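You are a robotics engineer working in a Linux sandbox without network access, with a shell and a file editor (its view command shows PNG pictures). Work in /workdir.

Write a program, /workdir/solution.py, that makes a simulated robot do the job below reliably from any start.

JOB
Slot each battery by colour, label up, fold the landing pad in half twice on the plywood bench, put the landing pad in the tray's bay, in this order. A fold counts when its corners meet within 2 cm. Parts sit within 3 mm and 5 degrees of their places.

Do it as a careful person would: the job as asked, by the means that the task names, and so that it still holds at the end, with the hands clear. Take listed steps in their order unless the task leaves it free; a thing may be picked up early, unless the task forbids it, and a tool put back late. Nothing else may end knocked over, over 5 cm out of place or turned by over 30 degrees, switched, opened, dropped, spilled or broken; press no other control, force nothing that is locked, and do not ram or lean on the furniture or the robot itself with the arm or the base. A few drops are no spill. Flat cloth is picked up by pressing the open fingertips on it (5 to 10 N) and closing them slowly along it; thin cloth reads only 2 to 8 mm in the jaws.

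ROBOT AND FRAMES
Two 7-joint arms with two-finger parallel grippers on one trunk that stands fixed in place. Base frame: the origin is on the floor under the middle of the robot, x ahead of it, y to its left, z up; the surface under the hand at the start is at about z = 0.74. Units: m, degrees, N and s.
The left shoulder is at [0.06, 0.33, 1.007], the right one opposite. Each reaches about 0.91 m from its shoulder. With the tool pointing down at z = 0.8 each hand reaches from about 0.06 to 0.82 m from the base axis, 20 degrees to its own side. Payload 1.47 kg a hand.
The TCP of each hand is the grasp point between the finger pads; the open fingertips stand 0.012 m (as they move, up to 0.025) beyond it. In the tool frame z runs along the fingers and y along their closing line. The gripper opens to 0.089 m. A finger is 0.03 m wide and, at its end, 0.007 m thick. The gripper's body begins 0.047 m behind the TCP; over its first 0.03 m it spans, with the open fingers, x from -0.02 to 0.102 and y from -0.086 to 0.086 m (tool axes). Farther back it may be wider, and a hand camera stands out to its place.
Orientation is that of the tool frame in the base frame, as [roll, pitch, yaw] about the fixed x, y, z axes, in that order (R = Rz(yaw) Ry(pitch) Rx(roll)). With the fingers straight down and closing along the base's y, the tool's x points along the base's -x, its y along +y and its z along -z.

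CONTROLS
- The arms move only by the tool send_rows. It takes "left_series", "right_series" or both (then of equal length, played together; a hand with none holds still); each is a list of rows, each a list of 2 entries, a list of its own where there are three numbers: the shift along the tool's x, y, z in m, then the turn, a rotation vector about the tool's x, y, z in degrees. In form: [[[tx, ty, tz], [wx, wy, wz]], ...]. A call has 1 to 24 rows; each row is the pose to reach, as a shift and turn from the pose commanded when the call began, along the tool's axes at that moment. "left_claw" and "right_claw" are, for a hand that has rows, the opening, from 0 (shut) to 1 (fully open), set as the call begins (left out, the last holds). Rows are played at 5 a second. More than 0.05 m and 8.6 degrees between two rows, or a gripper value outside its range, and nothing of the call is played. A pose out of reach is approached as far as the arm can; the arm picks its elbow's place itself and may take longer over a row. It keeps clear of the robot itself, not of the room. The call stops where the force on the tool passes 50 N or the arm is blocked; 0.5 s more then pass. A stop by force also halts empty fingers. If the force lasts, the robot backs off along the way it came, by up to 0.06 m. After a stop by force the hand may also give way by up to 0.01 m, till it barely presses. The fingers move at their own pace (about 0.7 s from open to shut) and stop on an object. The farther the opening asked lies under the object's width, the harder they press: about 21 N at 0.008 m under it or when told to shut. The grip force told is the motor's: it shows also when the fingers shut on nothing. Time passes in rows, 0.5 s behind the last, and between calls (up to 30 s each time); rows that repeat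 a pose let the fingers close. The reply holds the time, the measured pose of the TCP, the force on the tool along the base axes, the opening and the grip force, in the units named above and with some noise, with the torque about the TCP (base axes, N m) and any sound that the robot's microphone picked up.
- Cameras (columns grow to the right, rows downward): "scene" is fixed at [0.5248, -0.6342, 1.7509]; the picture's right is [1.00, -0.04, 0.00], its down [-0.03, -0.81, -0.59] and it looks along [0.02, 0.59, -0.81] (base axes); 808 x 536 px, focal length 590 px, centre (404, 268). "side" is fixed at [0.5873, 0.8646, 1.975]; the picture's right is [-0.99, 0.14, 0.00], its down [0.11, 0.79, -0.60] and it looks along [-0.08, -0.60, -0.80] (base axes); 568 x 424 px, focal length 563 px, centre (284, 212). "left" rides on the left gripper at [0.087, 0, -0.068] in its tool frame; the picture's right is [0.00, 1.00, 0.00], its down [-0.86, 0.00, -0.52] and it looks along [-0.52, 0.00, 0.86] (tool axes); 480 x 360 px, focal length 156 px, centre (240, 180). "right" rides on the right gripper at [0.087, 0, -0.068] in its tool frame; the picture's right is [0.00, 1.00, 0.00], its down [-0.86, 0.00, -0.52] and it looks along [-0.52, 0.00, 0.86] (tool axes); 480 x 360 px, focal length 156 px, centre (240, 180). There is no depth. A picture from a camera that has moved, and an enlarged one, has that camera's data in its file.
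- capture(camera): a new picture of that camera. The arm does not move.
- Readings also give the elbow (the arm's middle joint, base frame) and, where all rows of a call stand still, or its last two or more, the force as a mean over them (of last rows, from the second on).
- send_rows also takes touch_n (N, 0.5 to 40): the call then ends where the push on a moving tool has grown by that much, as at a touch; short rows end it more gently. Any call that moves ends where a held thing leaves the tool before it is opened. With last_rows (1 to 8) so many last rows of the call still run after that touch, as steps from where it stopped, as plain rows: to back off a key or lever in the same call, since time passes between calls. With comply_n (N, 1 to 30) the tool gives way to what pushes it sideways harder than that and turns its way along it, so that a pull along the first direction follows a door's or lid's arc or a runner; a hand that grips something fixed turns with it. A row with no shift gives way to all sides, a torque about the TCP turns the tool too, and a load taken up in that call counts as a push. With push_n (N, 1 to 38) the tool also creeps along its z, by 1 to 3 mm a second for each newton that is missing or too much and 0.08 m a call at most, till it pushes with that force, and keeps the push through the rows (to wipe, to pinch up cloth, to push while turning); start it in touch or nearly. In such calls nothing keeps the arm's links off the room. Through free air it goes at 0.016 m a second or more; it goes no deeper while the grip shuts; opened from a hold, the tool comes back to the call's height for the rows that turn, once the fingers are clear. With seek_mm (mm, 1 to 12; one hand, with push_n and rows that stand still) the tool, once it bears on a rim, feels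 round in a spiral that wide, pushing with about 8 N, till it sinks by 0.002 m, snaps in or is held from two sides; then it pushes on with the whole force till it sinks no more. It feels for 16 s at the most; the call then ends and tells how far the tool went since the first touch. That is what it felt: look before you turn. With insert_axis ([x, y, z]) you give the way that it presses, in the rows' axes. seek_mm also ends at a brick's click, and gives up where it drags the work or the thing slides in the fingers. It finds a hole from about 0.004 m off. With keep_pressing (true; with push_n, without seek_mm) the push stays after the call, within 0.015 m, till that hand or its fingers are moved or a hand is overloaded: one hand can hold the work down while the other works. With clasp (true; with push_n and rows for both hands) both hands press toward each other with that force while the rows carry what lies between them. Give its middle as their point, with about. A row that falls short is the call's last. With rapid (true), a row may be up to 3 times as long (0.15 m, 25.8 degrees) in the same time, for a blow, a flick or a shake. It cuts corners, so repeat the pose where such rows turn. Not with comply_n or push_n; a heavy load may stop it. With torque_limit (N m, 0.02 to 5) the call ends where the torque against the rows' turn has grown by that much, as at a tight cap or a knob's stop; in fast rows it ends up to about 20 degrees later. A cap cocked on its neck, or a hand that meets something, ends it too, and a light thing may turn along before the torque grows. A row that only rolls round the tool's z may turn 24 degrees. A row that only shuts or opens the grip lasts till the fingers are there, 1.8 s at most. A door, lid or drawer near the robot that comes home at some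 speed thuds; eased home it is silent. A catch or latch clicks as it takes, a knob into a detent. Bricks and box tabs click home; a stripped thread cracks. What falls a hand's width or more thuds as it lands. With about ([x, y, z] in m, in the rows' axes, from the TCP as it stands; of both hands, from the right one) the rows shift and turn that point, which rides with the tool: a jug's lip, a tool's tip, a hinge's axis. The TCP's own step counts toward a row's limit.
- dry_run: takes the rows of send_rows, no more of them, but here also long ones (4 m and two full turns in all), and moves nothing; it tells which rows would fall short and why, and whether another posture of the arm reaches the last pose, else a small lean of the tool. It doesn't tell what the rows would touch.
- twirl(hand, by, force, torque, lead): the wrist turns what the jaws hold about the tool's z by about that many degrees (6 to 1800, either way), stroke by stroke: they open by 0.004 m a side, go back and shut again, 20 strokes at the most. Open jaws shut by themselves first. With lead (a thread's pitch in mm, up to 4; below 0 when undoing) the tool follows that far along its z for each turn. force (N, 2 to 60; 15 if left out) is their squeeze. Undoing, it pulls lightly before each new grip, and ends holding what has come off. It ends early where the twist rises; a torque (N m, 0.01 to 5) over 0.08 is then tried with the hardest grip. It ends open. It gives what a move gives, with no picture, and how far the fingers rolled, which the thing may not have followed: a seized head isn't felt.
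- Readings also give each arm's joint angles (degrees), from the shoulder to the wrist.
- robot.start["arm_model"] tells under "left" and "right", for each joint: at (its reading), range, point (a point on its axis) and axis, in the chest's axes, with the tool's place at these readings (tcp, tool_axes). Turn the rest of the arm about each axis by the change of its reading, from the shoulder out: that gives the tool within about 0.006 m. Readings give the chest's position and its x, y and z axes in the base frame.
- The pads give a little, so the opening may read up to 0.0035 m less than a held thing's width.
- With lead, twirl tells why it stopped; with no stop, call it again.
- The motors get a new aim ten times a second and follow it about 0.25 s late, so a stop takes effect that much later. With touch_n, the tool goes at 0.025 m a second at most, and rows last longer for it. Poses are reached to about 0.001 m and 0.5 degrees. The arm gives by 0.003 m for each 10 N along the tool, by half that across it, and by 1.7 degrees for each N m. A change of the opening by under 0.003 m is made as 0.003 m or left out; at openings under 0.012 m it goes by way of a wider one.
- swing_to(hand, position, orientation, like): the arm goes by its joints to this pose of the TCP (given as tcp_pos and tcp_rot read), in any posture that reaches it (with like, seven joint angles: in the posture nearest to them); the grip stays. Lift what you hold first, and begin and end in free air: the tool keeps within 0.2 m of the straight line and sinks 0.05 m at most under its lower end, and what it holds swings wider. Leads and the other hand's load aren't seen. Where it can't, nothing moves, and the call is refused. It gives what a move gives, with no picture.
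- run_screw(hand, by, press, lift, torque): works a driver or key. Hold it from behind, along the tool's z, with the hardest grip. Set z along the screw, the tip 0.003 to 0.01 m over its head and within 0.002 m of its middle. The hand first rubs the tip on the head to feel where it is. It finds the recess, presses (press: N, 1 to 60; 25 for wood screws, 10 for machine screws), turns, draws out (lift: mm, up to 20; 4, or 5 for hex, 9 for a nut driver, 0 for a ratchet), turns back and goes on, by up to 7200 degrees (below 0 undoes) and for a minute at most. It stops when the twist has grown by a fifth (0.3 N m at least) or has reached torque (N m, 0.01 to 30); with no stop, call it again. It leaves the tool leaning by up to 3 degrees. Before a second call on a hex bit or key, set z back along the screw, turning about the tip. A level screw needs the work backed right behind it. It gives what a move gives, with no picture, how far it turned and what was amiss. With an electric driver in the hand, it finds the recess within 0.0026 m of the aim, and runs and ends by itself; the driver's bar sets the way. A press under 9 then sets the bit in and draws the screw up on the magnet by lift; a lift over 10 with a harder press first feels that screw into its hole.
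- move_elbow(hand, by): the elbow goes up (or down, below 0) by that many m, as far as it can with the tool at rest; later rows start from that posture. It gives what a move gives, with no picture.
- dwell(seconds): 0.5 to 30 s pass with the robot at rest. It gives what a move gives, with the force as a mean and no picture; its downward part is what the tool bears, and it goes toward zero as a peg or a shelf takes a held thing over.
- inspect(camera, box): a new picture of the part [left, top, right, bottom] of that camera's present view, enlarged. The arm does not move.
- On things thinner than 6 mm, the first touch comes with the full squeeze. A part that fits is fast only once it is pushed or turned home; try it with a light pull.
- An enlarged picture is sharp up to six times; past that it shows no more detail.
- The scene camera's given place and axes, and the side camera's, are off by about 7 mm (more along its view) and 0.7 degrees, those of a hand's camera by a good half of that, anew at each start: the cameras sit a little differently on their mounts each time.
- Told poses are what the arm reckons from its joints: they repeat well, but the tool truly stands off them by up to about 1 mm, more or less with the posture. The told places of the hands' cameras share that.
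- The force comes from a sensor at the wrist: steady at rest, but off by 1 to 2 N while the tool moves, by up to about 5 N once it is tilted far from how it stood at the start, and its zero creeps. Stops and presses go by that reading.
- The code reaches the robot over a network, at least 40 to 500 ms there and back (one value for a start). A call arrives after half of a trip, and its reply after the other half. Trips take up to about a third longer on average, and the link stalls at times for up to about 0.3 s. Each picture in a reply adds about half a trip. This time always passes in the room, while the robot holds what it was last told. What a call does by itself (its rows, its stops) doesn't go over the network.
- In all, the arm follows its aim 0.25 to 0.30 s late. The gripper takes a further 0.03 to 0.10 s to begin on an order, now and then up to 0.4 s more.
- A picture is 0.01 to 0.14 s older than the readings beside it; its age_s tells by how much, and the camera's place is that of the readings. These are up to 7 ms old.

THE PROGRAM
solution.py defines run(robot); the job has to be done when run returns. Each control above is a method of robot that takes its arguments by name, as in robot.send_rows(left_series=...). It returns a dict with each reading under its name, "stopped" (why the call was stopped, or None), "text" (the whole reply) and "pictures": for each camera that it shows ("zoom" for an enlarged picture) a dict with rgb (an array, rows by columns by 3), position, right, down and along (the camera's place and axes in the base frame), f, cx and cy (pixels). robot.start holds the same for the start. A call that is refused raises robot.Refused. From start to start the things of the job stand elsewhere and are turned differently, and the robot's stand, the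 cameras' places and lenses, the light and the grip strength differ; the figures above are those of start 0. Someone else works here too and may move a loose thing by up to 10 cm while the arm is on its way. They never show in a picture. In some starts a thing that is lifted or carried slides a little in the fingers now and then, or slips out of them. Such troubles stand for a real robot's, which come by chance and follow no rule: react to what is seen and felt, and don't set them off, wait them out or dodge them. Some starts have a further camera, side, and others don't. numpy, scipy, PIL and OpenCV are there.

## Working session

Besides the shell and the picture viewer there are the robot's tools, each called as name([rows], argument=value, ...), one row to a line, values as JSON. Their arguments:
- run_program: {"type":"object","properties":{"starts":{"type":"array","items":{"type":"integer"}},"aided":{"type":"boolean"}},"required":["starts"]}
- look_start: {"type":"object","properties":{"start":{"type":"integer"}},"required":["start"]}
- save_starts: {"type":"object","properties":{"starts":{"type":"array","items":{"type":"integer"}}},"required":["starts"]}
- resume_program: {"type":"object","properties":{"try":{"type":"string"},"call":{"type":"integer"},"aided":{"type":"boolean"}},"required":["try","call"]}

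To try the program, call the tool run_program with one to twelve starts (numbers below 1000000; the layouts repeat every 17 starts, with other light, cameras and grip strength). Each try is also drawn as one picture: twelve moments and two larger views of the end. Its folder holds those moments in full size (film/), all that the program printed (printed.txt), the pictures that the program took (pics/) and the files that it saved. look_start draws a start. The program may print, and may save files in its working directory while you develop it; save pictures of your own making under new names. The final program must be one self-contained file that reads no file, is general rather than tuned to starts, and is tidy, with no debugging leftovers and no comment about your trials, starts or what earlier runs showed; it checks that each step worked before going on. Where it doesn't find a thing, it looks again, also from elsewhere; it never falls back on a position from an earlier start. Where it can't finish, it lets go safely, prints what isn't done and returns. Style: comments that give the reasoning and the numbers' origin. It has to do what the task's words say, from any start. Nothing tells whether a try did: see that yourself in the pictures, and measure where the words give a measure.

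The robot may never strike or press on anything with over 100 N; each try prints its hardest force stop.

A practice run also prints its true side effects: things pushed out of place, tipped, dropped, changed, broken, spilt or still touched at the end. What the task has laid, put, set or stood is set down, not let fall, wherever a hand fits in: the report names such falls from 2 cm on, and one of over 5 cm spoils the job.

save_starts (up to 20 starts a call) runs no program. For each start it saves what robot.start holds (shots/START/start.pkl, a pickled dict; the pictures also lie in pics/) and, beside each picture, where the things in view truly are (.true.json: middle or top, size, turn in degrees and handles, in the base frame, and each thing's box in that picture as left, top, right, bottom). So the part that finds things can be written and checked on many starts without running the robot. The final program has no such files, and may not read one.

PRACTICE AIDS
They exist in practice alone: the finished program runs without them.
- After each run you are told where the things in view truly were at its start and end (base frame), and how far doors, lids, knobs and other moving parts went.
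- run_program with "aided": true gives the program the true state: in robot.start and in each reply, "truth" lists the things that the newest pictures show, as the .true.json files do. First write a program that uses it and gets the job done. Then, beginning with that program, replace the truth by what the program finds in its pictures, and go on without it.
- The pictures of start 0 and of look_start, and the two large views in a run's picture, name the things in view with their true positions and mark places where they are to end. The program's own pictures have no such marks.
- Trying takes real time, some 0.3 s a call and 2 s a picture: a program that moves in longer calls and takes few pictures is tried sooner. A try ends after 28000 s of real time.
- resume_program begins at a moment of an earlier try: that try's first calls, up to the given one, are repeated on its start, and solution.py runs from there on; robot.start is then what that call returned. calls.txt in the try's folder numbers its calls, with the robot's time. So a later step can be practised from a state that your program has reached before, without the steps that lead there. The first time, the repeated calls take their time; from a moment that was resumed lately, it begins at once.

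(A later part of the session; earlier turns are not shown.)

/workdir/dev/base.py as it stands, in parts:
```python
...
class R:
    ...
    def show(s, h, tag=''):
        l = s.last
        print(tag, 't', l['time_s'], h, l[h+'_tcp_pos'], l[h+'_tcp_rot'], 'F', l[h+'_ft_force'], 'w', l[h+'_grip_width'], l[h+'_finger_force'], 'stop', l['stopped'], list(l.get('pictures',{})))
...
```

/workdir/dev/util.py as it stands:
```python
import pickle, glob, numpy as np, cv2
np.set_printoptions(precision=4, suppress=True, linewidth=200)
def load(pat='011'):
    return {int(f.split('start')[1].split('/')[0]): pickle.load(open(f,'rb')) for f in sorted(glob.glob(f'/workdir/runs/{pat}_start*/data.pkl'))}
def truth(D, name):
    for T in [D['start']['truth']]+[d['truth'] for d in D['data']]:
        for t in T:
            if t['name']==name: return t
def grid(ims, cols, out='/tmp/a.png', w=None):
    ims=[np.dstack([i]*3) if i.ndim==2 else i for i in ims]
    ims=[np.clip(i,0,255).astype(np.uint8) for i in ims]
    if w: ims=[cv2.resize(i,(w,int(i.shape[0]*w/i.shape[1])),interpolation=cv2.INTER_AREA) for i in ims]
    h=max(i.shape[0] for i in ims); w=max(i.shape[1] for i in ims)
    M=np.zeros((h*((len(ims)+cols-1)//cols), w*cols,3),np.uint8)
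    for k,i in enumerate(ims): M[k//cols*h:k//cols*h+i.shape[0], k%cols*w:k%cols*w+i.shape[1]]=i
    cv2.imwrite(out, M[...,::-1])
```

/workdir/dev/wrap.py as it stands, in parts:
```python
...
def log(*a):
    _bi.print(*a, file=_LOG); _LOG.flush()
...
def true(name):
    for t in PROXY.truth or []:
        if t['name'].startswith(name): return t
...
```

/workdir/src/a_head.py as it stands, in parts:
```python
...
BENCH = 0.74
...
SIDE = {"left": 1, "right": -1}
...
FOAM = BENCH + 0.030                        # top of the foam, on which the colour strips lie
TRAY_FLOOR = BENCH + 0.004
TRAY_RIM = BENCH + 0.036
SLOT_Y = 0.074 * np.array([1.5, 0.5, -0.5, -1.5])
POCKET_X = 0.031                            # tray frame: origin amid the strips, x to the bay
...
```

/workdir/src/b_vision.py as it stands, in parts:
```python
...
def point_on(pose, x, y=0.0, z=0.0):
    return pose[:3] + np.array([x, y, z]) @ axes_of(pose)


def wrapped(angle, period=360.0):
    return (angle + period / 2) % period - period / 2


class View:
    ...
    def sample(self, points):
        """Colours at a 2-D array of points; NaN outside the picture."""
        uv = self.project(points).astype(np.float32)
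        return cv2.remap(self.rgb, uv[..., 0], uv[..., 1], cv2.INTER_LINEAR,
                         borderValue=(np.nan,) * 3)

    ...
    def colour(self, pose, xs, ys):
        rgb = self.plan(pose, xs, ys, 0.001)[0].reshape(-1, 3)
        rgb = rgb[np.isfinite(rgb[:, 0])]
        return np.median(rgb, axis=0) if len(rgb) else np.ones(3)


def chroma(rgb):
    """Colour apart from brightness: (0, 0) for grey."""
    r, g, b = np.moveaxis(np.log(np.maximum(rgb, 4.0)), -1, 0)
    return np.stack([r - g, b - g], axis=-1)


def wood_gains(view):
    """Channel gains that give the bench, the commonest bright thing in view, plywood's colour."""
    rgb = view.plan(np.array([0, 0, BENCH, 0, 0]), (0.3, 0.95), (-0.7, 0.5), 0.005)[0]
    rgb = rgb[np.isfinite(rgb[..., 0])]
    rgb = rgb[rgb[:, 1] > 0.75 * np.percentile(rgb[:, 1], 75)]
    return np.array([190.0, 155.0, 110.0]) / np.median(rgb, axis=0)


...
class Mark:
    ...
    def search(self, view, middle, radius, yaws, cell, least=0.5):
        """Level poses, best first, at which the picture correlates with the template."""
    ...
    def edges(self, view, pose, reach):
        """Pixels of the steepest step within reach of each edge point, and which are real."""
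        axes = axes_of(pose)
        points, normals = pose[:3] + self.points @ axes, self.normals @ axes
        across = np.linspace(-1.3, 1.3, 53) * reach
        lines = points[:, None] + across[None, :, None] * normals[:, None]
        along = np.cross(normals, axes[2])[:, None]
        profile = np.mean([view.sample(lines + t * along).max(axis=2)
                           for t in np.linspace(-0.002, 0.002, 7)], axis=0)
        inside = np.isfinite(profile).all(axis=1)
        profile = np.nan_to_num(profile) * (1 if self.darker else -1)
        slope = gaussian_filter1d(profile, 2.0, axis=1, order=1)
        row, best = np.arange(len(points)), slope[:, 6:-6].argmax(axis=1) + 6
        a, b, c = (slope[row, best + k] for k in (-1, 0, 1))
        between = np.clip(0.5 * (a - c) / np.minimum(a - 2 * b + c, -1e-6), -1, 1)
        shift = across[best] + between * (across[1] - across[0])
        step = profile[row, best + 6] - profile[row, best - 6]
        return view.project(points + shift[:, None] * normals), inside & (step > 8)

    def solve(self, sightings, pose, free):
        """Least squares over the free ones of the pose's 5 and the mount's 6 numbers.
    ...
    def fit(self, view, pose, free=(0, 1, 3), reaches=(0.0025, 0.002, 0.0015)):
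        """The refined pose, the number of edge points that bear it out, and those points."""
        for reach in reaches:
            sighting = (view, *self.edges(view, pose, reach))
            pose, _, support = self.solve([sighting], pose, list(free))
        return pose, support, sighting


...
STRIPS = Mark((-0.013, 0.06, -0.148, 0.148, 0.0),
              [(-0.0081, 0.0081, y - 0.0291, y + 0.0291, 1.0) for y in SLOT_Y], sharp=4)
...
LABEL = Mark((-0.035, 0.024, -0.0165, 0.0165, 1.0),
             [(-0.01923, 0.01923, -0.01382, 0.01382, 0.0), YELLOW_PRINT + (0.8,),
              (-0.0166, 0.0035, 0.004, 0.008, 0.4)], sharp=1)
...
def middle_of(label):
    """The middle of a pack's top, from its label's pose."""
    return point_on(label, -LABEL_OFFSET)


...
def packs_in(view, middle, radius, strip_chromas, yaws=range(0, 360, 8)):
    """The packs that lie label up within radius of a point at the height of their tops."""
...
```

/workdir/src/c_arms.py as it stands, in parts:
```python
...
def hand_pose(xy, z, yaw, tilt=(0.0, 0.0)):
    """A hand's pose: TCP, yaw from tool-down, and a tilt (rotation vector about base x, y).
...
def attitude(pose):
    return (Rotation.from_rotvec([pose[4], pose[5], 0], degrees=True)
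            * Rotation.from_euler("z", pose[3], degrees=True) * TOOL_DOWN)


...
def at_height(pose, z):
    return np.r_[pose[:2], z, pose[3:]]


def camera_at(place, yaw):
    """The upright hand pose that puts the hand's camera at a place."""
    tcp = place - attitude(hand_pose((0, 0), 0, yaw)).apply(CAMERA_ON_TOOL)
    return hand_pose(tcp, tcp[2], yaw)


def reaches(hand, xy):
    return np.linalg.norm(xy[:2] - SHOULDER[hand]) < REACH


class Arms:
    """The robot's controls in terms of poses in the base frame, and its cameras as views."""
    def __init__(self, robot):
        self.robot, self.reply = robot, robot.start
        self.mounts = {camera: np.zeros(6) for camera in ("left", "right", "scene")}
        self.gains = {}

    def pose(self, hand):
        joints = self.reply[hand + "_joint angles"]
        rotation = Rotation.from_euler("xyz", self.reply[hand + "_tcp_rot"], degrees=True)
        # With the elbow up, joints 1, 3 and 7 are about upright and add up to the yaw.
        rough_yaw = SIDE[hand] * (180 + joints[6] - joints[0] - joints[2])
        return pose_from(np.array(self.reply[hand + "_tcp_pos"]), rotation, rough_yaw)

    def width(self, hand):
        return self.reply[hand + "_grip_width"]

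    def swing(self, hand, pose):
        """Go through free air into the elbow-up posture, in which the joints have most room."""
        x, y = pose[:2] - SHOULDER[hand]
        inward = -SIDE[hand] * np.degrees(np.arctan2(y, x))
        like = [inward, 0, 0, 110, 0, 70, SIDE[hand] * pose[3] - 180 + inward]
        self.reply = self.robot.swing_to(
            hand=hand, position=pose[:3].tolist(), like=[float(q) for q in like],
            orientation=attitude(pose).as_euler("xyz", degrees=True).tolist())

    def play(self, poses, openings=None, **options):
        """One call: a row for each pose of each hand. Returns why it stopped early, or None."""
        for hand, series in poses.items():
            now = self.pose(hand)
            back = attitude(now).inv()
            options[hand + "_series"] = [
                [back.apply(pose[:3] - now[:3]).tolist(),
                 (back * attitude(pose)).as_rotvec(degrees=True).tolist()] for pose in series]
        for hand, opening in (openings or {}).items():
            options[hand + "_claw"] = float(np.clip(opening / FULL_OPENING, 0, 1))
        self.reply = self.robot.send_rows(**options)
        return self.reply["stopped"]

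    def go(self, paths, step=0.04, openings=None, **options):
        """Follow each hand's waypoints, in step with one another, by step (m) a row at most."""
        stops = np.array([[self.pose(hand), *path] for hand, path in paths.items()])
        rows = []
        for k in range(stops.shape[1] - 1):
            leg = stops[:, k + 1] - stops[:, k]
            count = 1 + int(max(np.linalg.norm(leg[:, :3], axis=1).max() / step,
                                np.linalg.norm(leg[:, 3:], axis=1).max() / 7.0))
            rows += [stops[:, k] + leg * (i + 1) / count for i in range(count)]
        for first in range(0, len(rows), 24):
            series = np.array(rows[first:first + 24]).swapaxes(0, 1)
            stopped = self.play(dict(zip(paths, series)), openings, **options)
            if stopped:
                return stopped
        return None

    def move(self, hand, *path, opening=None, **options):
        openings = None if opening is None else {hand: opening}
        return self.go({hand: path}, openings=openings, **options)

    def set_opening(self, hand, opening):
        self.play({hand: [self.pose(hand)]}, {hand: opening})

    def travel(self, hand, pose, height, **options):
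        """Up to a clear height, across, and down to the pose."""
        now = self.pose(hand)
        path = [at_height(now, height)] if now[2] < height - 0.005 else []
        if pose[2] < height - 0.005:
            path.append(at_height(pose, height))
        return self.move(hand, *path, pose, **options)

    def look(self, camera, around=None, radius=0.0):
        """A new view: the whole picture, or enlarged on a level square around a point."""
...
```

View /workdir/runs/012_start0/film.png

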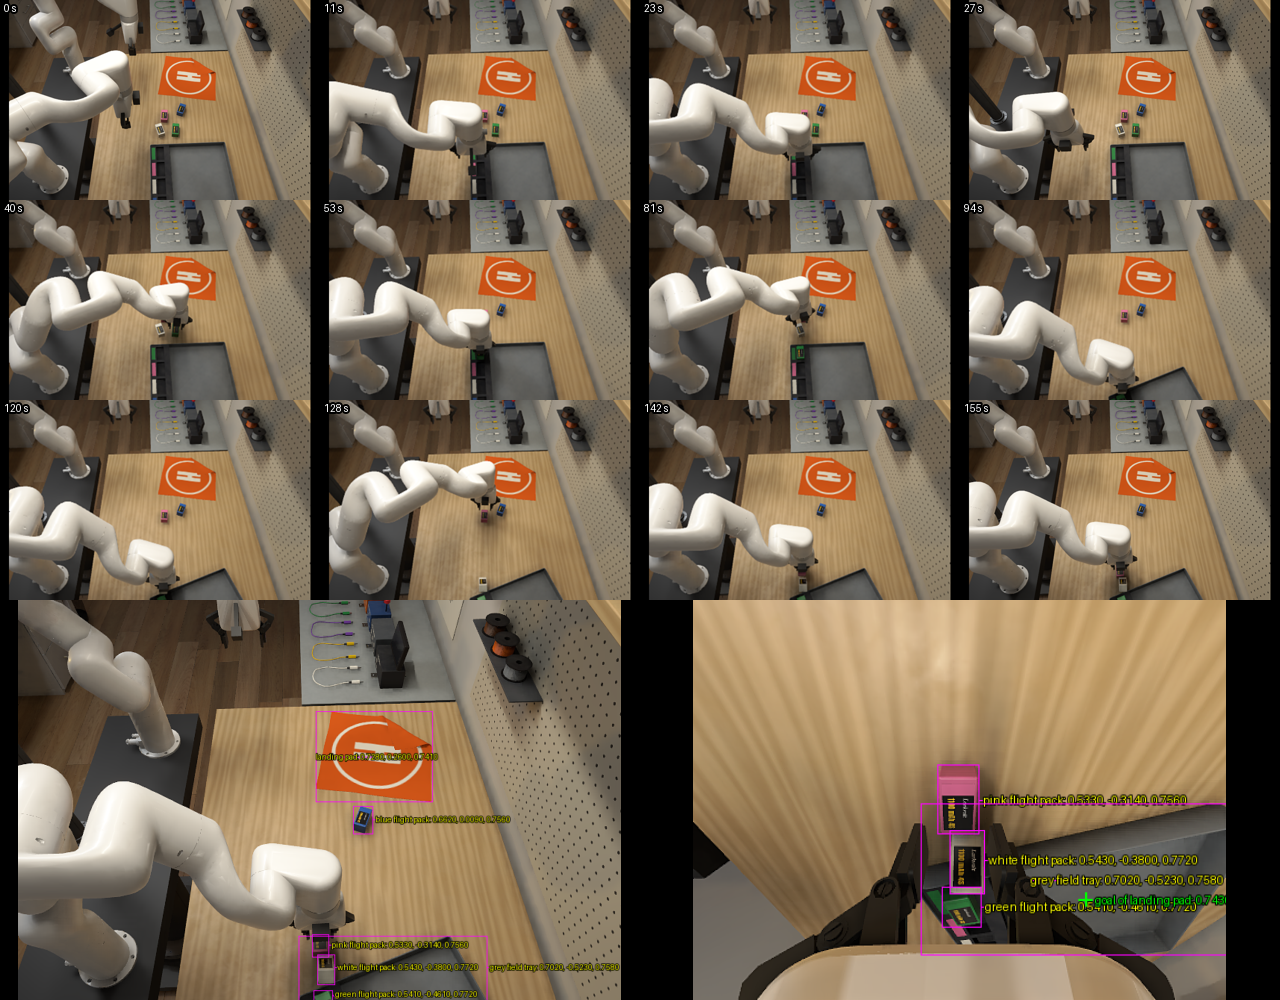

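```bash
cd /workdir; cat >> dev/util.py <<'E'
def pics(run):
    return pickle.load(open(glob.glob(f'/workdir/runs/{run}*/pics.pkl')[0],'rb'))
E
cat > dev/show.py <<'E'
import sys; sys.path.insert(0,'/workdir/dev')
from util import *
# show.py cols run:n,n,n run:n ...
ims=[]
for a in sys.argv[2:]:
    r,ns=a.split(':'); P=pickle.load(open(f'/workdir/runs/{r}/pics.pkl','rb'))
    for n in (sorted(P) if ns=='all' else map(int,ns.split(','))):
        im=P[n]['pic']['rgb'].copy(); im=cv2.resize(im,(480,int(480*im.shape[0]/im.shape[1])),interpolation=cv2.INTER_AREA); cv2.putText(im,f'{r} #{n}',(3,14),0,0.45,(0,255,255)); ims.append(im)
grid(ims,int(sys.argv[1]))
E
python dev/show.py 3 012_start0:28,29,32,46,57,60 012_start3:29,32 012_start16:32; grep -h -E "^(gripped|over|hover|  err|slotted|moved|cal)" runs/012_start3/log.txt runs/012_start16/log.txt | cut -c1-220 | head -60
```

```text
cal [ 0.508  -0.4508  0.77    0.074   0.    ] [-0.0008  0.0002  0.0002 -0.1552  0.0917 -0.0599] 226
hover green [ 0.6154 -0.1943  0.773 ] 275.3026420934106 16 {'name': 'green flight pack', 'centre': [0.614, -0.195, 0.756], 'size': [0.062, 0.034, 0.033], 'yaw': -85.0, 'tilt': 0, 'foot_top_z': [0.74, 0.773]}
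hover green [ 0.6154 -0.195   0.773 ] 275.18032621931917 16 {'name': 'green flight pack', 'centre': [0.614, -0.195, 0.756], 'size': [0.062, 0.034, 0.033], 'yaw': -85.0, 'tilt': 0, 'foot_top_z': [0.74, 0.773]}
gripped 0.6 fixed [-3.1597  0.2572 11.1055] 355.33 7 free [ 2.7069 -0.263   5.312 ] 359.72 4.48 12 {'name': 'green flight pack', 'centre': [0.614, -0.195, 0.756], 'size': [0.062, 0.034, 0.033], 'yaw': -85.0, 'tilt': 0, '
over 0.47 fixed [ 1.1215  0.0589 11.0967] 355.29 7 free [ 6.486  -0.4603  4.9397] 359.96 0.6 12 {'name': 'green flight pack', 'centre': [0.538, -0.34, 0.791], 'size': [0.062, 0.034, 0.033], 'yaw': -90.0, 'tilt': 0, 'foot
  err [-0.3434  0.9011] 4.7075145770882045
over 0.49 fixed [ 0.7405  0.7392 11.1218] 359.48 12 free [ 0.3215  0.7206 11.5637] 359.5 0.37 11 {'name': 'green flight pack', 'centre': [0.538, -0.338, 0.791], 'size': [0.062, 0.034, 0.033], 'yaw': -86.0, 'tilt': 0, 'fo
  err [-0.5972 -0.249 ] -3.688154750182207
over 0.49 fixed [ 0.8813  0.6199 11.1124] 359.45 8 free [ 6.4672 -0.46    5.0583] 359.91 0.67 11 {'name': 'green flight pack', 'centre': [0.538, -0.338, 0.79], 'size': [0.062, 0.034, 0.033], 'yaw': -89.0, 'tilt': 0, 'foo
  err [-0.0617 -0.3992] -0.4709080449913472
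hover white [ 0.552  -0.1843  0.773 ] 281.1022491657958 16 {'name': 'white flight pack', 'centre': [0.551, -0.185, 0.756], 'size': [0.062, 0.034, 0.033], 'yaw': -79.0, 'tilt': 0, 'foot_top_z': [0.74, 0.773]}
hover white [ 0.5523 -0.1844  0.773 ] 280.9116550537535 16 {'name': 'white flight pack', 'centre': [0.551, -0.185, 0.756], 'size': [0.062, 0.034, 0.033], 'yaw': -79.0, 'tilt': 0, 'foot_top_z': [0.74, 0.773]}
gripped 0.83 fixed [ 0.4652  0.6945 10.901 ] 360.18 16 free [-0.3181  0.6987 11.5654] 360.2 0.1 16 {'name': 'white flight pack', 'centre': [0.551, -0.185, 0.756], 'size': [0.062, 0.034, 0.033], 'yaw': -79.0, 'tilt': 0, '
over 0.79 fixed [ 0.6674  0.9097 10.8227] 359.78 15 free [ 0.0607  0.8931 11.4077] 359.88 -0.23 15 {'name': 'white flight pack', 'centre': [0.539, -0.488, 0.793], 'size': [0.062, 0.034, 0.033], 'yaw': -90.0, 'tilt': 1, '
  err [ 0.7343 -0.7529] -0.5752756033341484
over 0.78 fixed [ 0.8452  1.0382 10.841 ] 360.06 16 free [-0.055   1.0477 11.6475] 360.06 -0.13 16 {'name': 'white flight pack', 'centre': [0.541, -0.488, 0.792], 'size': [0.062, 0.034, 0.033], 'yaw': -91.0, 'tilt': 1, '
  err [ 3.8313 -2.457 ] -3.7814900100602244
over 0.77 fixed [ 1.0093  0.705  10.8521] 359.74 16 free [ 0.3338  0.6899 11.4927] 359.83 -0.46 16 {'name': 'white flight pack', 'centre': [0.544, -0.489, 0.792], 'size': [0.062, 0.034, 0.033], 'yaw': -94.0, 'tilt': 1, '
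  err [-9.2135  0.8202] 8.000968544365946
slotted [ 1.5546 24.1438 13.8719] [263.0453   2.8993] 11 {'name': 'white flight pack', 'centre': [0.535, -0.474, 0.772], 'size': [0.062, 0.034, 0.033], 'yaw': -97.0, 'tilt': 40, 'foot_top_z': [0.739, 0.804]}
hover blue [ 0.6222 -0.0609  0.773 ] 271.115936405267 16 {'name': 'blue flight pack', 'centre': [0.621, -0.062, 0.756], 'size': [0.062, 0.034, 0.033], 'yaw': -89.0, 'tilt': 0, 'foot_top_z': [0.74, 0.773]}
hover blue [ 0.622  -0.0614  0.773 ] 271.1188916066776 16 {'name': 'blue flight pack', 'centre': [0.621, -0.062, 0.756], 'size': [0.062, 0.034, 0.033], 'yaw': -89.0, 'tilt': 0, 'foot_top_z': [0.74, 0.773]}
gripped 0.61 fixed [ 0.293   0.7335 11.797 ] 360.08 10 free [ 6.461  -0.4032  5.8616] 360.09 3.9 13 {'name': 'blue flight pack', 'centre': [0.62, -0.062, 0.756], 'size': [0.062, 0.034, 0.033], 'yaw': -89.0, 'tilt': 0, 'f
over 0.6 fixed [ 0.8009  0.8454 11.786 ] 360.05 11 free [ 7.2955 -0.3465  5.5607] 360.23 4.02 11 {'name': 'blue flight pack', 'centre': [0.541, -0.562, 0.793], 'size': [0.062, 0.034, 0.033], 'yaw': -90.0, 'tilt': 0, 'foo
  err [-4.0009  2.1067] -0.694950965664134
over 0.6 fixed [ 0.1986  0.8909 11.7592] 359.93 13 free [ 6.9467 -0.2802  5.2185] 360.17 3.63 14 {'name': 'blue flight pack', 'centre': [0.538, -0.562, 0.792], 'size': [0.062, 0.034, 0.033], 'yaw': -90.0, 'tilt': 0, 'foo
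  err [-4.6658 -0.7446] -0.6408080947726944
over 0.6 fixed [ 0.2821  1.025  11.797 ] 360.02 9 free [ 5.4863 -0.0623  6.0195] 360.19 0.05 15 {'name': 'blue flight pack', 'centre': [0.534, -0.562, 0.793], 'size': [0.062, 0.034, 0.033], 'yaw': -91.0, 'tilt': 0, 'foot
  err [ 3.3915 -1.3949] -1.6789681892072963
slotted [-11.5603  21.4171  13.3386] [271.0258   3.242 ] 7 {'name': 'blue flight pack', 'centre': [0.53, -0.551, 0.774], 'size': [0.062, 0.034, 0.033], 'yaw': -69.0, 'tilt': 53, 'foot_top_z': [0.739, 0.808]}
hover pink [ 0.534 -0.055  0.773] 286.4425307892358 13 {'name': 'pink flight pack', 'centre': [0.533, -0.056, 0.757], 'size': [0.062, 0.034, 0.033], 'yaw': -74.0, 'tilt': 1, 'foot_top_z': [0.74, 0.774]}
hover pink [ 0.5343 -0.0554  0.773 ] 286.2060794217741 13 {'name': 'pink flight pack', 'centre': [0.533, -0.056, 0.757], 'size': [0.062, 0.034, 0.033], 'yaw': -74.0, 'tilt': 1, 'foot_top_z': [0.74, 0.774]}
gripped 0.78 fixed [ 0.1111  0.6677 10.9021] 359.9 11 free [-0.9213  0.6471 11.1247] 359.52 -3.56 15 {'name': 'pink flight pack', 'centre': [0.534, -0.055, 0.757], 'size': [0.062, 0.034, 0.033], 'yaw': -74.0, 'tilt': 1, 
over 0.74 fixed [ 0.6013  0.8975 10.8995] 360.06 12 free [ 0.7994  0.9108 10.993 ] 360.0 1.51 16 {'name': 'pink flight pack', 'centre': [0.539, -0.414, 0.791], 'size': [0.062, 0.034, 0.033], 'yaw': -90.0, 'tilt': 1, 'foo
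  err [ 3.4704 -1.5758] -2.12599870073052
over 0.73 fixed [-0.3105  0.7767 10.9573] 360.09 12 free [ 0.0085  0.7659 11.0158] 360.15 1.77 16 {'name': 'pink flight pack', 'centre': [0.543, -0.415, 0.791], 'size': [0.062, 0.034, 0.033], 'yaw': -92.0, 'tilt': 2, 'fo
  err [-8.1696  5.1721] 4.634405951065332
over 0.74 fixed [ 0.5313  0.8854 10.9014] 359.86 12 free [ 0.167   0.9008 11.5691] 359.81 1.31 16 {'name': 'pink flight pack', 'centre': [0.535, -0.41, 0.791], 'size': [0.062, 0.034, 0.033], 'yaw': -87.0, 'tilt': 1, 'foo
  err [ 4.9944 -2.0745] -4.506448690453169
slotted [-0.7182  0.5636  2.3747] [268.558    0.3081] 16 {'name': 'pink flight pack', 'centre': [0.539, -0.411, 0.756], 'size': [0.062, 0.034, 0.033], 'yaw': -91.0, 'tilt': 0, 'foot_top_z': [0.74, 0.773]}
cal [ 0.5068 -0.4502  0.77   -0.1499  0.    ] [ 0.0036 -0.0043  0.0051 -0.6093 -0.1739  0.1009] 238
hover green [ 0.6251 -0.2346  0.773 ] 300.980870552768 16 {'name': 'green flight pack', 'centre': [0.624, -0.235, 0.756], 'size': [0.062, 0.034, 0.033], 'yaw': -59.0, 'tilt': 0, 'foot_top_z': [0.74, 0.773]}
gripped 0.77 fixed [ 0.6085  1.1159 11.606 ] 359.8 14 free [-0.1659  1.1399 12.2062] 359.86 0.05 15 {'name': 'green flight pack', 'centre': [0.625, -0.234, 0.756], 'size': [0.062, 0.034, 0.033], 'yaw': -59.0, 'tilt': 0, 
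over 0.56 fixed [-1.6382  0.4232 11.5977] 355.49 7 free [3.4896 0.12   6.9332] 360.07 3.91 11 {'name': 'green flight pack', 'centre': [0.538, -0.339, 0.79], 'size': [0.062, 0.034, 0.033], 'yaw': -90.0, 'tilt': 1, 'foot_t
  err [-0.4728  2.346 ] 4.769554078473959
over 0.61 fixed [ 1.5657  0.9328 11.6394] 357.62 7 free [ 0.2219  1.036  12.4862] 360.01 0.68 12 {'name': 'green flight pack', 'centre': [0.538, -0.337, 0.79], 'size': [0.062, 0.034, 0.033], 'yaw': -86.0, 'tilt': 0, 'foo
  err [-0.7177 -4.2481] -2.04298299456201
over 0.51 fixed [ 1.2603  0.6988 11.5855] 360.59 12 free [ 7.3172 -0.1306  6.2503] 360.57 3.3 13 {'name': 'green flight pack', 'centre': [0.537, -0.341, 0.79], 'size': [0.062, 0.034, 0.033], 'yaw': -88.0, 'tilt': 1, 'foo
  err [0.0973 0.8527] -3.021404846781593
hover white [ 0.5213 -0.1778  0.773 ] 250.4909100597986 16 {'name': 'white flight pack', 'centre': [0.52, -0.178, 0.756], 'size': [0.062, 0.034, 0.033], 'yaw': -109.0, 'tilt': 0, 'foot_top_z': [0.74, 0.773]}
gripped 0.72 fixed [ 1.1046  0.6963 11.    ] 360.29 16 free [ 0.5009  0.6842 11.4157] 360.2 0.27 16 {'name': 'white flight pack', 'centre': [0.52, -0.178, 0.756], 'size': [0.062, 0.034, 0.033], 'yaw': -109.0, 'tilt': 0, 
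over 0.77 fixed [ 1.2967  0.744  11.0101] 359.97 16 free [ 0.8401  0.7249 11.3933] 360.0 -0.19 16 {'name': 'white flight pack', 'centre': [0.54, -0.488, 0.792], 'size': [0.062, 0.034, 0.033], 'yaw': -90.0, 'tilt': 0, 'fo
  err [-0.2357 -3.0538] 0.2955982925684566
over 0.75 fixed [ 0.991   0.786  10.9811] 360.04 16 free [ 0.6482  0.7711 11.314 ] 360.04 -0.4 16 {'name': 'white flight pack', 'centre': [0.54, -0.489, 0.792], 'size': [0.062, 0.034, 0.033], 'yaw': -89.0, 'tilt': 1, 'fo
  err [ 3.8327 -3.6485] -4.596198095126681
over 0.74 fixed [ 0.7147  1.2454 11.    ] 360.16 16 free [ 0.499   1.2352 11.2124] 360.16 -0.26 16 {'name': 'white flight pack', 'centre': [0.545, -0.493, 0.792], 'size': [0.062, 0.034, 0.033], 'yaw': -94.0, 'tilt': 0, '
  err [-9.9136  3.5058] 4.876394809400949
slotted [ 4.6889 18.3672 14.6875] [273.2804   3.0751] 8 {'name': 'white flight pack', 'centre': [0.541, -0.483, 0.771], 'size': [0.062, 0.034, 0.033], 'yaw': -87.0, 'tilt': 39, 'foot_top_z': [0.739, 0.804]}
hover blue [ 0.6709 -0.097   0.773 ] 258.86193288898215 16 {'name': 'blue flight pack', 'centre': [0.669, -0.097, 0.756], 'size': [0.062, 0.034, 0.033], 'yaw': -101.0, 'tilt': 0, 'foot_top_z': [0.74, 0.773]}
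gripped 0.58 fixed [ 0.6517  0.9752 11.799 ] 359.93 12 free [ 0.3106  0.9628 12.0118] 359.97 0.37 12 {'name': 'blue flight pack', 'centre': [0.669, -0.097, 0.756], 'size': [0.062, 0.034, 0.033], 'yaw': -101.0, 'tilt': 0,
```

View /tmp/a.png

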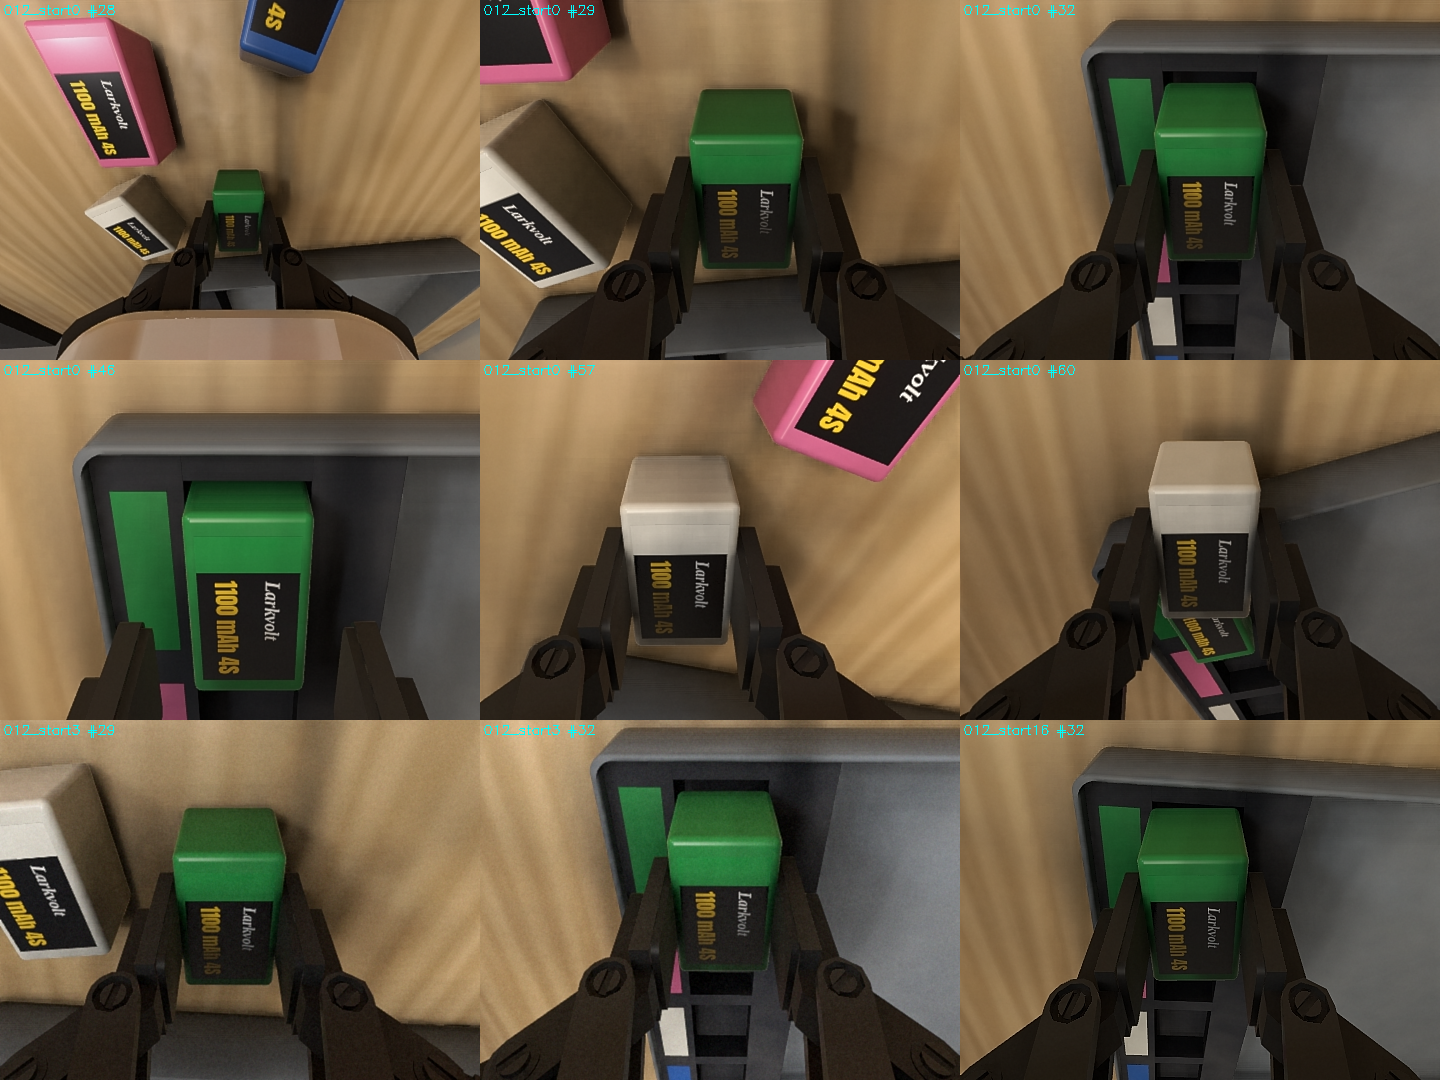

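```bash
cd /workdir; cat > /tmp/t.py <<'E'
import pickle,json,glob,numpy as np
for s in range(17):
    T={}
    for f in glob.glob(f'shots/{s}/*.true.json')+glob.glob(f'shots/{s}/*/*.true.json'):
        d=json.load(open(f)); d=d if isinstance(d,list) else d['things']
        for t in d: T[t['name']]=t
    P=[np.array(T[c+' flight pack']['centre'][:2]) for c in('green','pink','white','blue') if c+' flight pack' in T]
    pad=np.array(T['landing pad']['own_corners'])[:,:2]
    S=pickle.load(open(f'shots/{s}/start.pkl','rb'))
    print(s,'R',[round(float(np.linalg.norm(p-[.06,-.33])),2) for p in P],'L',[round(float(np.linalg.norm(p-[.06,.33])),2) for p in P],'bay',T.get("tray's bay",{}).get('top'),'pad',pad[:2].tolist(),'scene',np.round(S['pictures']['scene']['position'],2), np.round(S['pictures']['scene']['along'],2), round(S['pictures']['scene']['f']))
E
python /tmp/t.py
```

```text
0 R [0.6, 0.59, 0.53, 0.69] L [0.71, 0.62, 0.65, 0.68] bay [0.714, -0.35, 0.744] pad [[0.603, 0.454], [0.539, 0.133]] scene [ 0.52 -0.63  1.75] [ 0.02  0.59 -0.81] 590
1 R [0.58, 0.52, 0.48, 0.63] L [0.76, 0.65, 0.72, 0.69] bay [0.714, -0.45, 0.744] pad [[0.469, 0.334], [0.428, 0.01]] scene [0.7  0.5  1.76] [-0.24 -0.5  -0.83] 586
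2 R [0.61, 0.59, 0.54, 0.67] L [0.71, 0.58, 0.65, 0.63] bay [0.714, -0.35, 0.744] pad [[0.458, 0.467], [0.461, 0.14]] scene [ 0.66 -0.69  1.7 ] [-0.12  0.55 -0.83] 451
3 R [0.57, 0.55, 0.51, 0.62] L [0.76, 0.61, 0.71, 0.68] bay [0.714, -0.45, 0.744] pad [[0.43, 0.278], [0.464, -0.048]] scene [0.4  0.78 1.45] [ 0.09 -0.81 -0.58] 598
4 R [0.6, 0.55, 0.52, 0.65] L [0.81, 0.68, 0.75, 0.7] bay [0.714, -0.45, 0.744] pad [[0.517, 0.318], [0.507, -0.009]] scene [0.74 0.52 1.74] [-0.27 -0.52 -0.81] 601
5 R [0.6, 0.56, 0.53, 0.65] L [0.76, 0.61, 0.69, 0.68] bay [0.714, -0.4, 0.744] pad [[0.452, 0.332], [0.462, 0.005]] scene [ 0.79 -0.73  1.68] [-0.23  0.53 -0.82] 435
6 R [0.59, 0.58, 0.52, 0.66] L [0.78, 0.64, 0.73, 0.73] bay [0.714, -0.45, 0.744] pad [[0.604, 0.38], [0.525, 0.063]] scene [0.52 0.92 1.85] [-0.02 -0.71 -0.7 ] 736
7 R [0.63, 0.58, 0.54, 0.67] L [0.74, 0.55, 0.67, 0.65] bay [0.714, -0.35, 0.744] pad [[0.526, 0.448], [0.553, 0.122]] scene [0.76 0.56 1.74] [-0.28 -0.48 -0.83] 599
8 R [0.63, 0.62, 0.54, 0.69] L [0.71, 0.59, 0.69, 0.65] bay [0.714, -0.35, 0.744] pad [[0.545, 0.425], [0.504, 0.101]] scene [0.51 0.65 1.7 ] [-0.03 -0.59 -0.81] 510
9 R [0.59, 0.58, 0.5, 0.66] L [0.75, 0.65, 0.67, 0.68] bay [0.714, -0.4, 0.744] pad [[0.58, 0.404], [0.503, 0.086]] scene [0.76 0.68 1.61] [-0.3  -0.63 -0.72] 611
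10 R [0.63, 0.53, 0.52, 0.66] L [0.76, 0.62, 0.71, 0.71] bay [0.714, -0.4, 0.744] pad [[0.487, 0.322], [0.566, 0.004]] scene [0.58 0.75 1.56] [-0.13 -0.72 -0.68] 566
11 R [0.58, 0.53, 0.52, 0.61] L [0.79, 0.63, 0.7, 0.68] bay [0.714, -0.45, 0.744] pad [[0.451, 0.276], [0.483, -0.05]] scene [ 0.56 -0.86  1.64] [ 0.03  0.64 -0.76] 505
12 R [0.72, 0.69, 0.62, 0.75] L [0.75, 0.55, 0.66, 0.66] bay [0.764, -0.25, 0.744] pad [[0.577, 0.51], [0.575, 0.183]] scene [ 0.71 -0.53  1.74] [-0.15  0.56 -0.81] 560
13 R [0.66, 0.58, 0.53, 0.71] L [0.74, 0.55, 0.61, 0.63] bay [0.714, -0.3, 0.744] pad [[0.552, 0.453], [0.522, 0.127]] scene [0.32 0.85 1.48] [ 0.21 -0.75 -0.62] 562
14 R [0.64, 0.61, 0.55, 0.67] L [0.77, 0.61, 0.68, 0.69] bay [0.714, -0.4, 0.744] pad [[0.468, 0.414], [0.416, 0.091]] scene [0.54 0.62 1.69] [-0.08 -0.6  -0.8 ] 523
15 R [0.66, 0.56, 0.56, 0.68] L [0.73, 0.59, 0.68, 0.64] bay [0.714, -0.35, 0.744] pad [[0.537, 0.472], [0.536, 0.145]] scene [0.73 0.8  1.5 ] [-0.29 -0.72 -0.63] 607
16 R [0.57, 0.54, 0.48, 0.65] L [0.8, 0.62, 0.69, 0.74] bay [0.714, -0.45, 0.744] pad [[0.435, 0.331], [0.447, 0.003]] scene [ 0.62 -0.88  1.62] [-0.05  0.65 -0.76] 482
```

```bash
cd /workdir; python - <<'E'
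s=open('src/b_vision.py').read()
s=s.replace('''def wood_gains''','''def paint(rgb):
    """High on white, pink, green and blue, even in shadow; low on black and on yellow print."""
    r, g, b = np.moveaxis(rgb, -1, 0)
    return b + 2 * np.maximum(g - r, 0) + np.maximum(b - g, 0)


def wood_gains''')
s=s.replace('''        profile = np.mean([view.sample(lines + t * along).max(axis=2)
                           for t in np.linspace(-0.002, 0.002, 7)], axis=0)
''','''        profile = paint(np.mean([view.sample(lines + t * along)
                                 for t in np.linspace(-0.002, 0.002, 7)], axis=0))
''')
open('src/b_vision.py','w').write(s)
s=open('src/a_head.py').read()
s=s.replace("TRAY_FLOOR = BENCH + 0.004\n","POCKET_FLOOR = BENCH + 0.016\nBAY_FLOOR = BENCH + 0.004\n")
open('src/a_head.py','w').write(s)
s=open('src/c_arms.py').read()
s=s.replace('''        self.gains = {}

''','''        self.gains = {}
        self.aims = {hand: self.pose(hand) for hand in SIDE}

''')
s=s.replace('''.tolist())

    def play''','''.tolist())
        self.aims[hand] = self.pose(hand)

    def play''')
s=s.replace('''            now = self.pose(hand)
            back = attitude(now).inv()''','''            now = self.aims[hand]
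            back = attitude(now).inv()''')
s=s.replace('''        return self.reply["stopped"]
''','''        stopped = self.reply["stopped"]
        for hand, series in poses.items():
            # Rows count from the commanded pose, round which the measured one jitters by a
            # millimetre. So keep the last row as the aim, unless the hand didn't get there.
            error = self.pose(hand) - series[-1]
            astray = np.linalg.norm(error[:3]) > 0.003 or np.linalg.norm(error[3:]) > 2
            self.aims[hand] = series[-1] + error * (1.0 if stopped or astray else 0.25)
        return stopped
''')
s=s.replace("stops = np.array([[self.pose(hand), *path]","stops = np.array([[self.aims[hand], *path]")
s=s.replace("self.play({hand: [self.pose(hand)]}, {hand: opening})","self.play({hand: [self.aims[hand]]}, {hand: opening})")
s=s.replace('''        now = self.pose(hand)
        path = [at''','''        now = self.aims[hand]
        path = [at''')
open('src/c_arms.py','w').write(s)
E
cat > dev/x1.py <<'E'
NAMES=['green','pink','white','blue']
def run(robot):
    arms = Arms(robot)
    arms.swing('left', hand_pose((0.33, 0.45), 1.05, 90))
    arms.swing('right', hand_pose((0.56, -0.25), 1.02, -180))
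    v = arms.look('right'); views=[v]
    tray = STRIPS.search(v, np.array([0.55, -0.3, FOAM]), 0.35, range(-40, 41, 4), 0.002, 0.3)[0]
    log('tray', tray); tray = tray[1]
    S=[]
    for yaw, dx, dy, H in ((-270,0,-0.06,0.27),(-180,0.02,0,0.19),(-90,0,0.06,0.27),(-90,0.03,0.15,0.15)):
        arms.move('right', camera_at(point_on(tray,dx,dy,H), yaw))
        w = arms.look('right', tray, (0.04,0.16))
        h = STRIPS.search(w, tray, 0.02, [tray[3]], 0.001, 0.2)[0]
        p, sup, s = STRIPS.fit(w, h[1], free=(0,1,2,3)); S.append(s); log(h[0], p, sup)
    tray, m, sup = STRIPS.solve(S, tray, [0,1,3,5,6,7,8,9,10]); log('cal', tray, m, sup)
    arms.mounts['right'] = m
    sc=[chroma(S[1][0].colour(tray,(-.005,.005),(y-.02,y+.02))) for y in SLOT_Y]
    arms.move('right', camera_at(np.array([0.42,0.12,1.08]),-90))
    v = arms.look('right', np.array([0.62,-0.05,0.773]), (0.2,0.25))
    packs = packs_in(v, np.array([0.62,-0.05,0.773]), 0.28, sc)
    log('survey', len(packs), packs)
    for pack in sorted(packs, key=lambda p: p.label[0]):
        label = pack.label
        for k in range(4):
            if not reaches('right', middle_of(label)): log('far'); near=[]; break
            over = hand_pose(middle_of(label), 0.84, -90+wrapped(label[3]+90,180))
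            arms.travel('right', over, 0.84, opening=0.048)
            v = arms.look('right', label, 0.06)
            near = packs_in(v, label, 0.04, sc)
            near = [p for p in near if p.slot==pack.slot]
            if not near:
                arms.move('right', at_height(over,0.98))
                near = [p for p in packs_in(arms.look('right'), label, 0.15, sc) if p.slot==pack.slot]
                log('moved?', near, true(NAMES[pack.slot]))
                if not near: break
                label = near[0].label; continue
            label, sup, _ = LABEL.fit(v, near[0].label)
            log('hover', NAMES[pack.slot], middle_of(label), label[3], sup, true(NAMES[pack.slot]))
            if np.linalg.norm(middle_of(label)[:2]-arms.pose('right')[:2])<0.015: break
        if not near: continue
        over = hand_pose(middle_of(label), 0.805, -90+wrapped(label[3]+90,180))
        arms.move('right', over)
        arms.move('right', at_height(over, 0.7815), touch_n=4)
        arms.set_opening('right', 0.0)
        def inhand(label, tag):
            v = arms.look('right', label, 0.06)
            hits = LABEL.search(v, label, 0.015, [label[3]], 0.001, 0.3)
            if not hits: log('no label'); return v, label
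            a, sa, _ = LABEL.fit(v, np.r_[hits[0][1][:4], 0], free=(0,1,3))
            b, sb, _ = LABEL.fit(v, a, free=(0,1,2,3,4))
            P = arms.pose('right'); back = attitude(P).inv()
            log(tag, round(hits[0][0],2), 'fixed', back.apply(middle_of(a)-P[:3])*1e3, round(wrapped(a[3]-P[3]),2), sa, 'free', back.apply(middle_of(b)-P[:3])*1e3, round(wrapped(b[3]-P[3]),2), round(b[4],2), sb, true(NAMES[pack.slot]))
            return v, b
        v, label = inhand(label, 'gripped')
        P0 = arms.pose('right')
        def carried(P):
            d = attitude(P)*attitude(P0).inv()
            return np.r_[P[:3]+d.apply(label[:3]-P0[:3]), label[3]+P[3]-P0[3], 0]
        pocket = point_on(tray, POCKET_X, SLOT_Y[pack.slot])
        goal = hand_pose(pocket, P0[2]+FOAM+0.005-BENCH, tray[3]-90)
        H = P0[2]+0.044
        lane = point_on(tray, -0.075, SLOT_Y[pack.slot])
        if arms.move('right', at_height(P0,H), hand_pose([lane[0],P0[1]],H,goal[3]), hand_pose(lane,H,goal[3]), at_height(goal,H), goal, step=0.03) or arms.width('right')<0.02:
            log('SLIP', true(NAMES[pack.slot]))
            arms.look('right'); arms.look('scene', label, 0.2); arms.move('right', at_height(arms.pose('right'),0.9)); arms.look('right'); log('SLIP', true(NAMES[pack.slot])); continue
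        for k in range(4):
            P = arms.pose('right')
            v, l = inhand(carried(P), 'over')
            t, sup, _ = STRIPS.fit(v, tray); log('  tray', (t-tray)[[0,1,3]]*[1e3,1e3,1], sup)
            pocket = point_on(t, POCKET_X, SLOT_Y[pack.slot])
            err = pocket[:2]-middle_of(l)[:2]; ey = wrapped(t[3]-90-l[3],180); log('  err', err*1e3, ey)
            top = hand_pose(P[:2]+err, goal[2], P[3]+ey, P[4:])
            arms.move('right', top)
            arms.move('right', at_height(top, P0[2]+0.013), step=0.003, touch_n=3)
            ok = arms.pose('right')[2] < P0[2]+0.022
            log('  INSERT', k, ok, (arms.pose('right')-top)[:2]*1e3)
            if ok: break
            arms.move('right', top)
        arms.set_opening('right', 0.044)
        arms.move('right', at_height(top, 0.85))
        v = arms.look('right', pocket, 0.06)
        near = packs_in(v, np.r_[pocket[:2],0.789], 0.02, sc)
        if near:
            b, sb, _ = LABEL.fit(v, near[0].label, free=(0,1,2,3,4)); log('slotted', (middle_of(b)-pocket)*1e3, b[3:], sb, true(NAMES[pack.slot]))
        else: log('slotted NOT SEEN')
E
cat src/a_head.py src/b_vision.py src/c_arms.py dev/x1.py dev/wrap.py > solution.py; python -c "import solution"
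```

```text
(no output)
```

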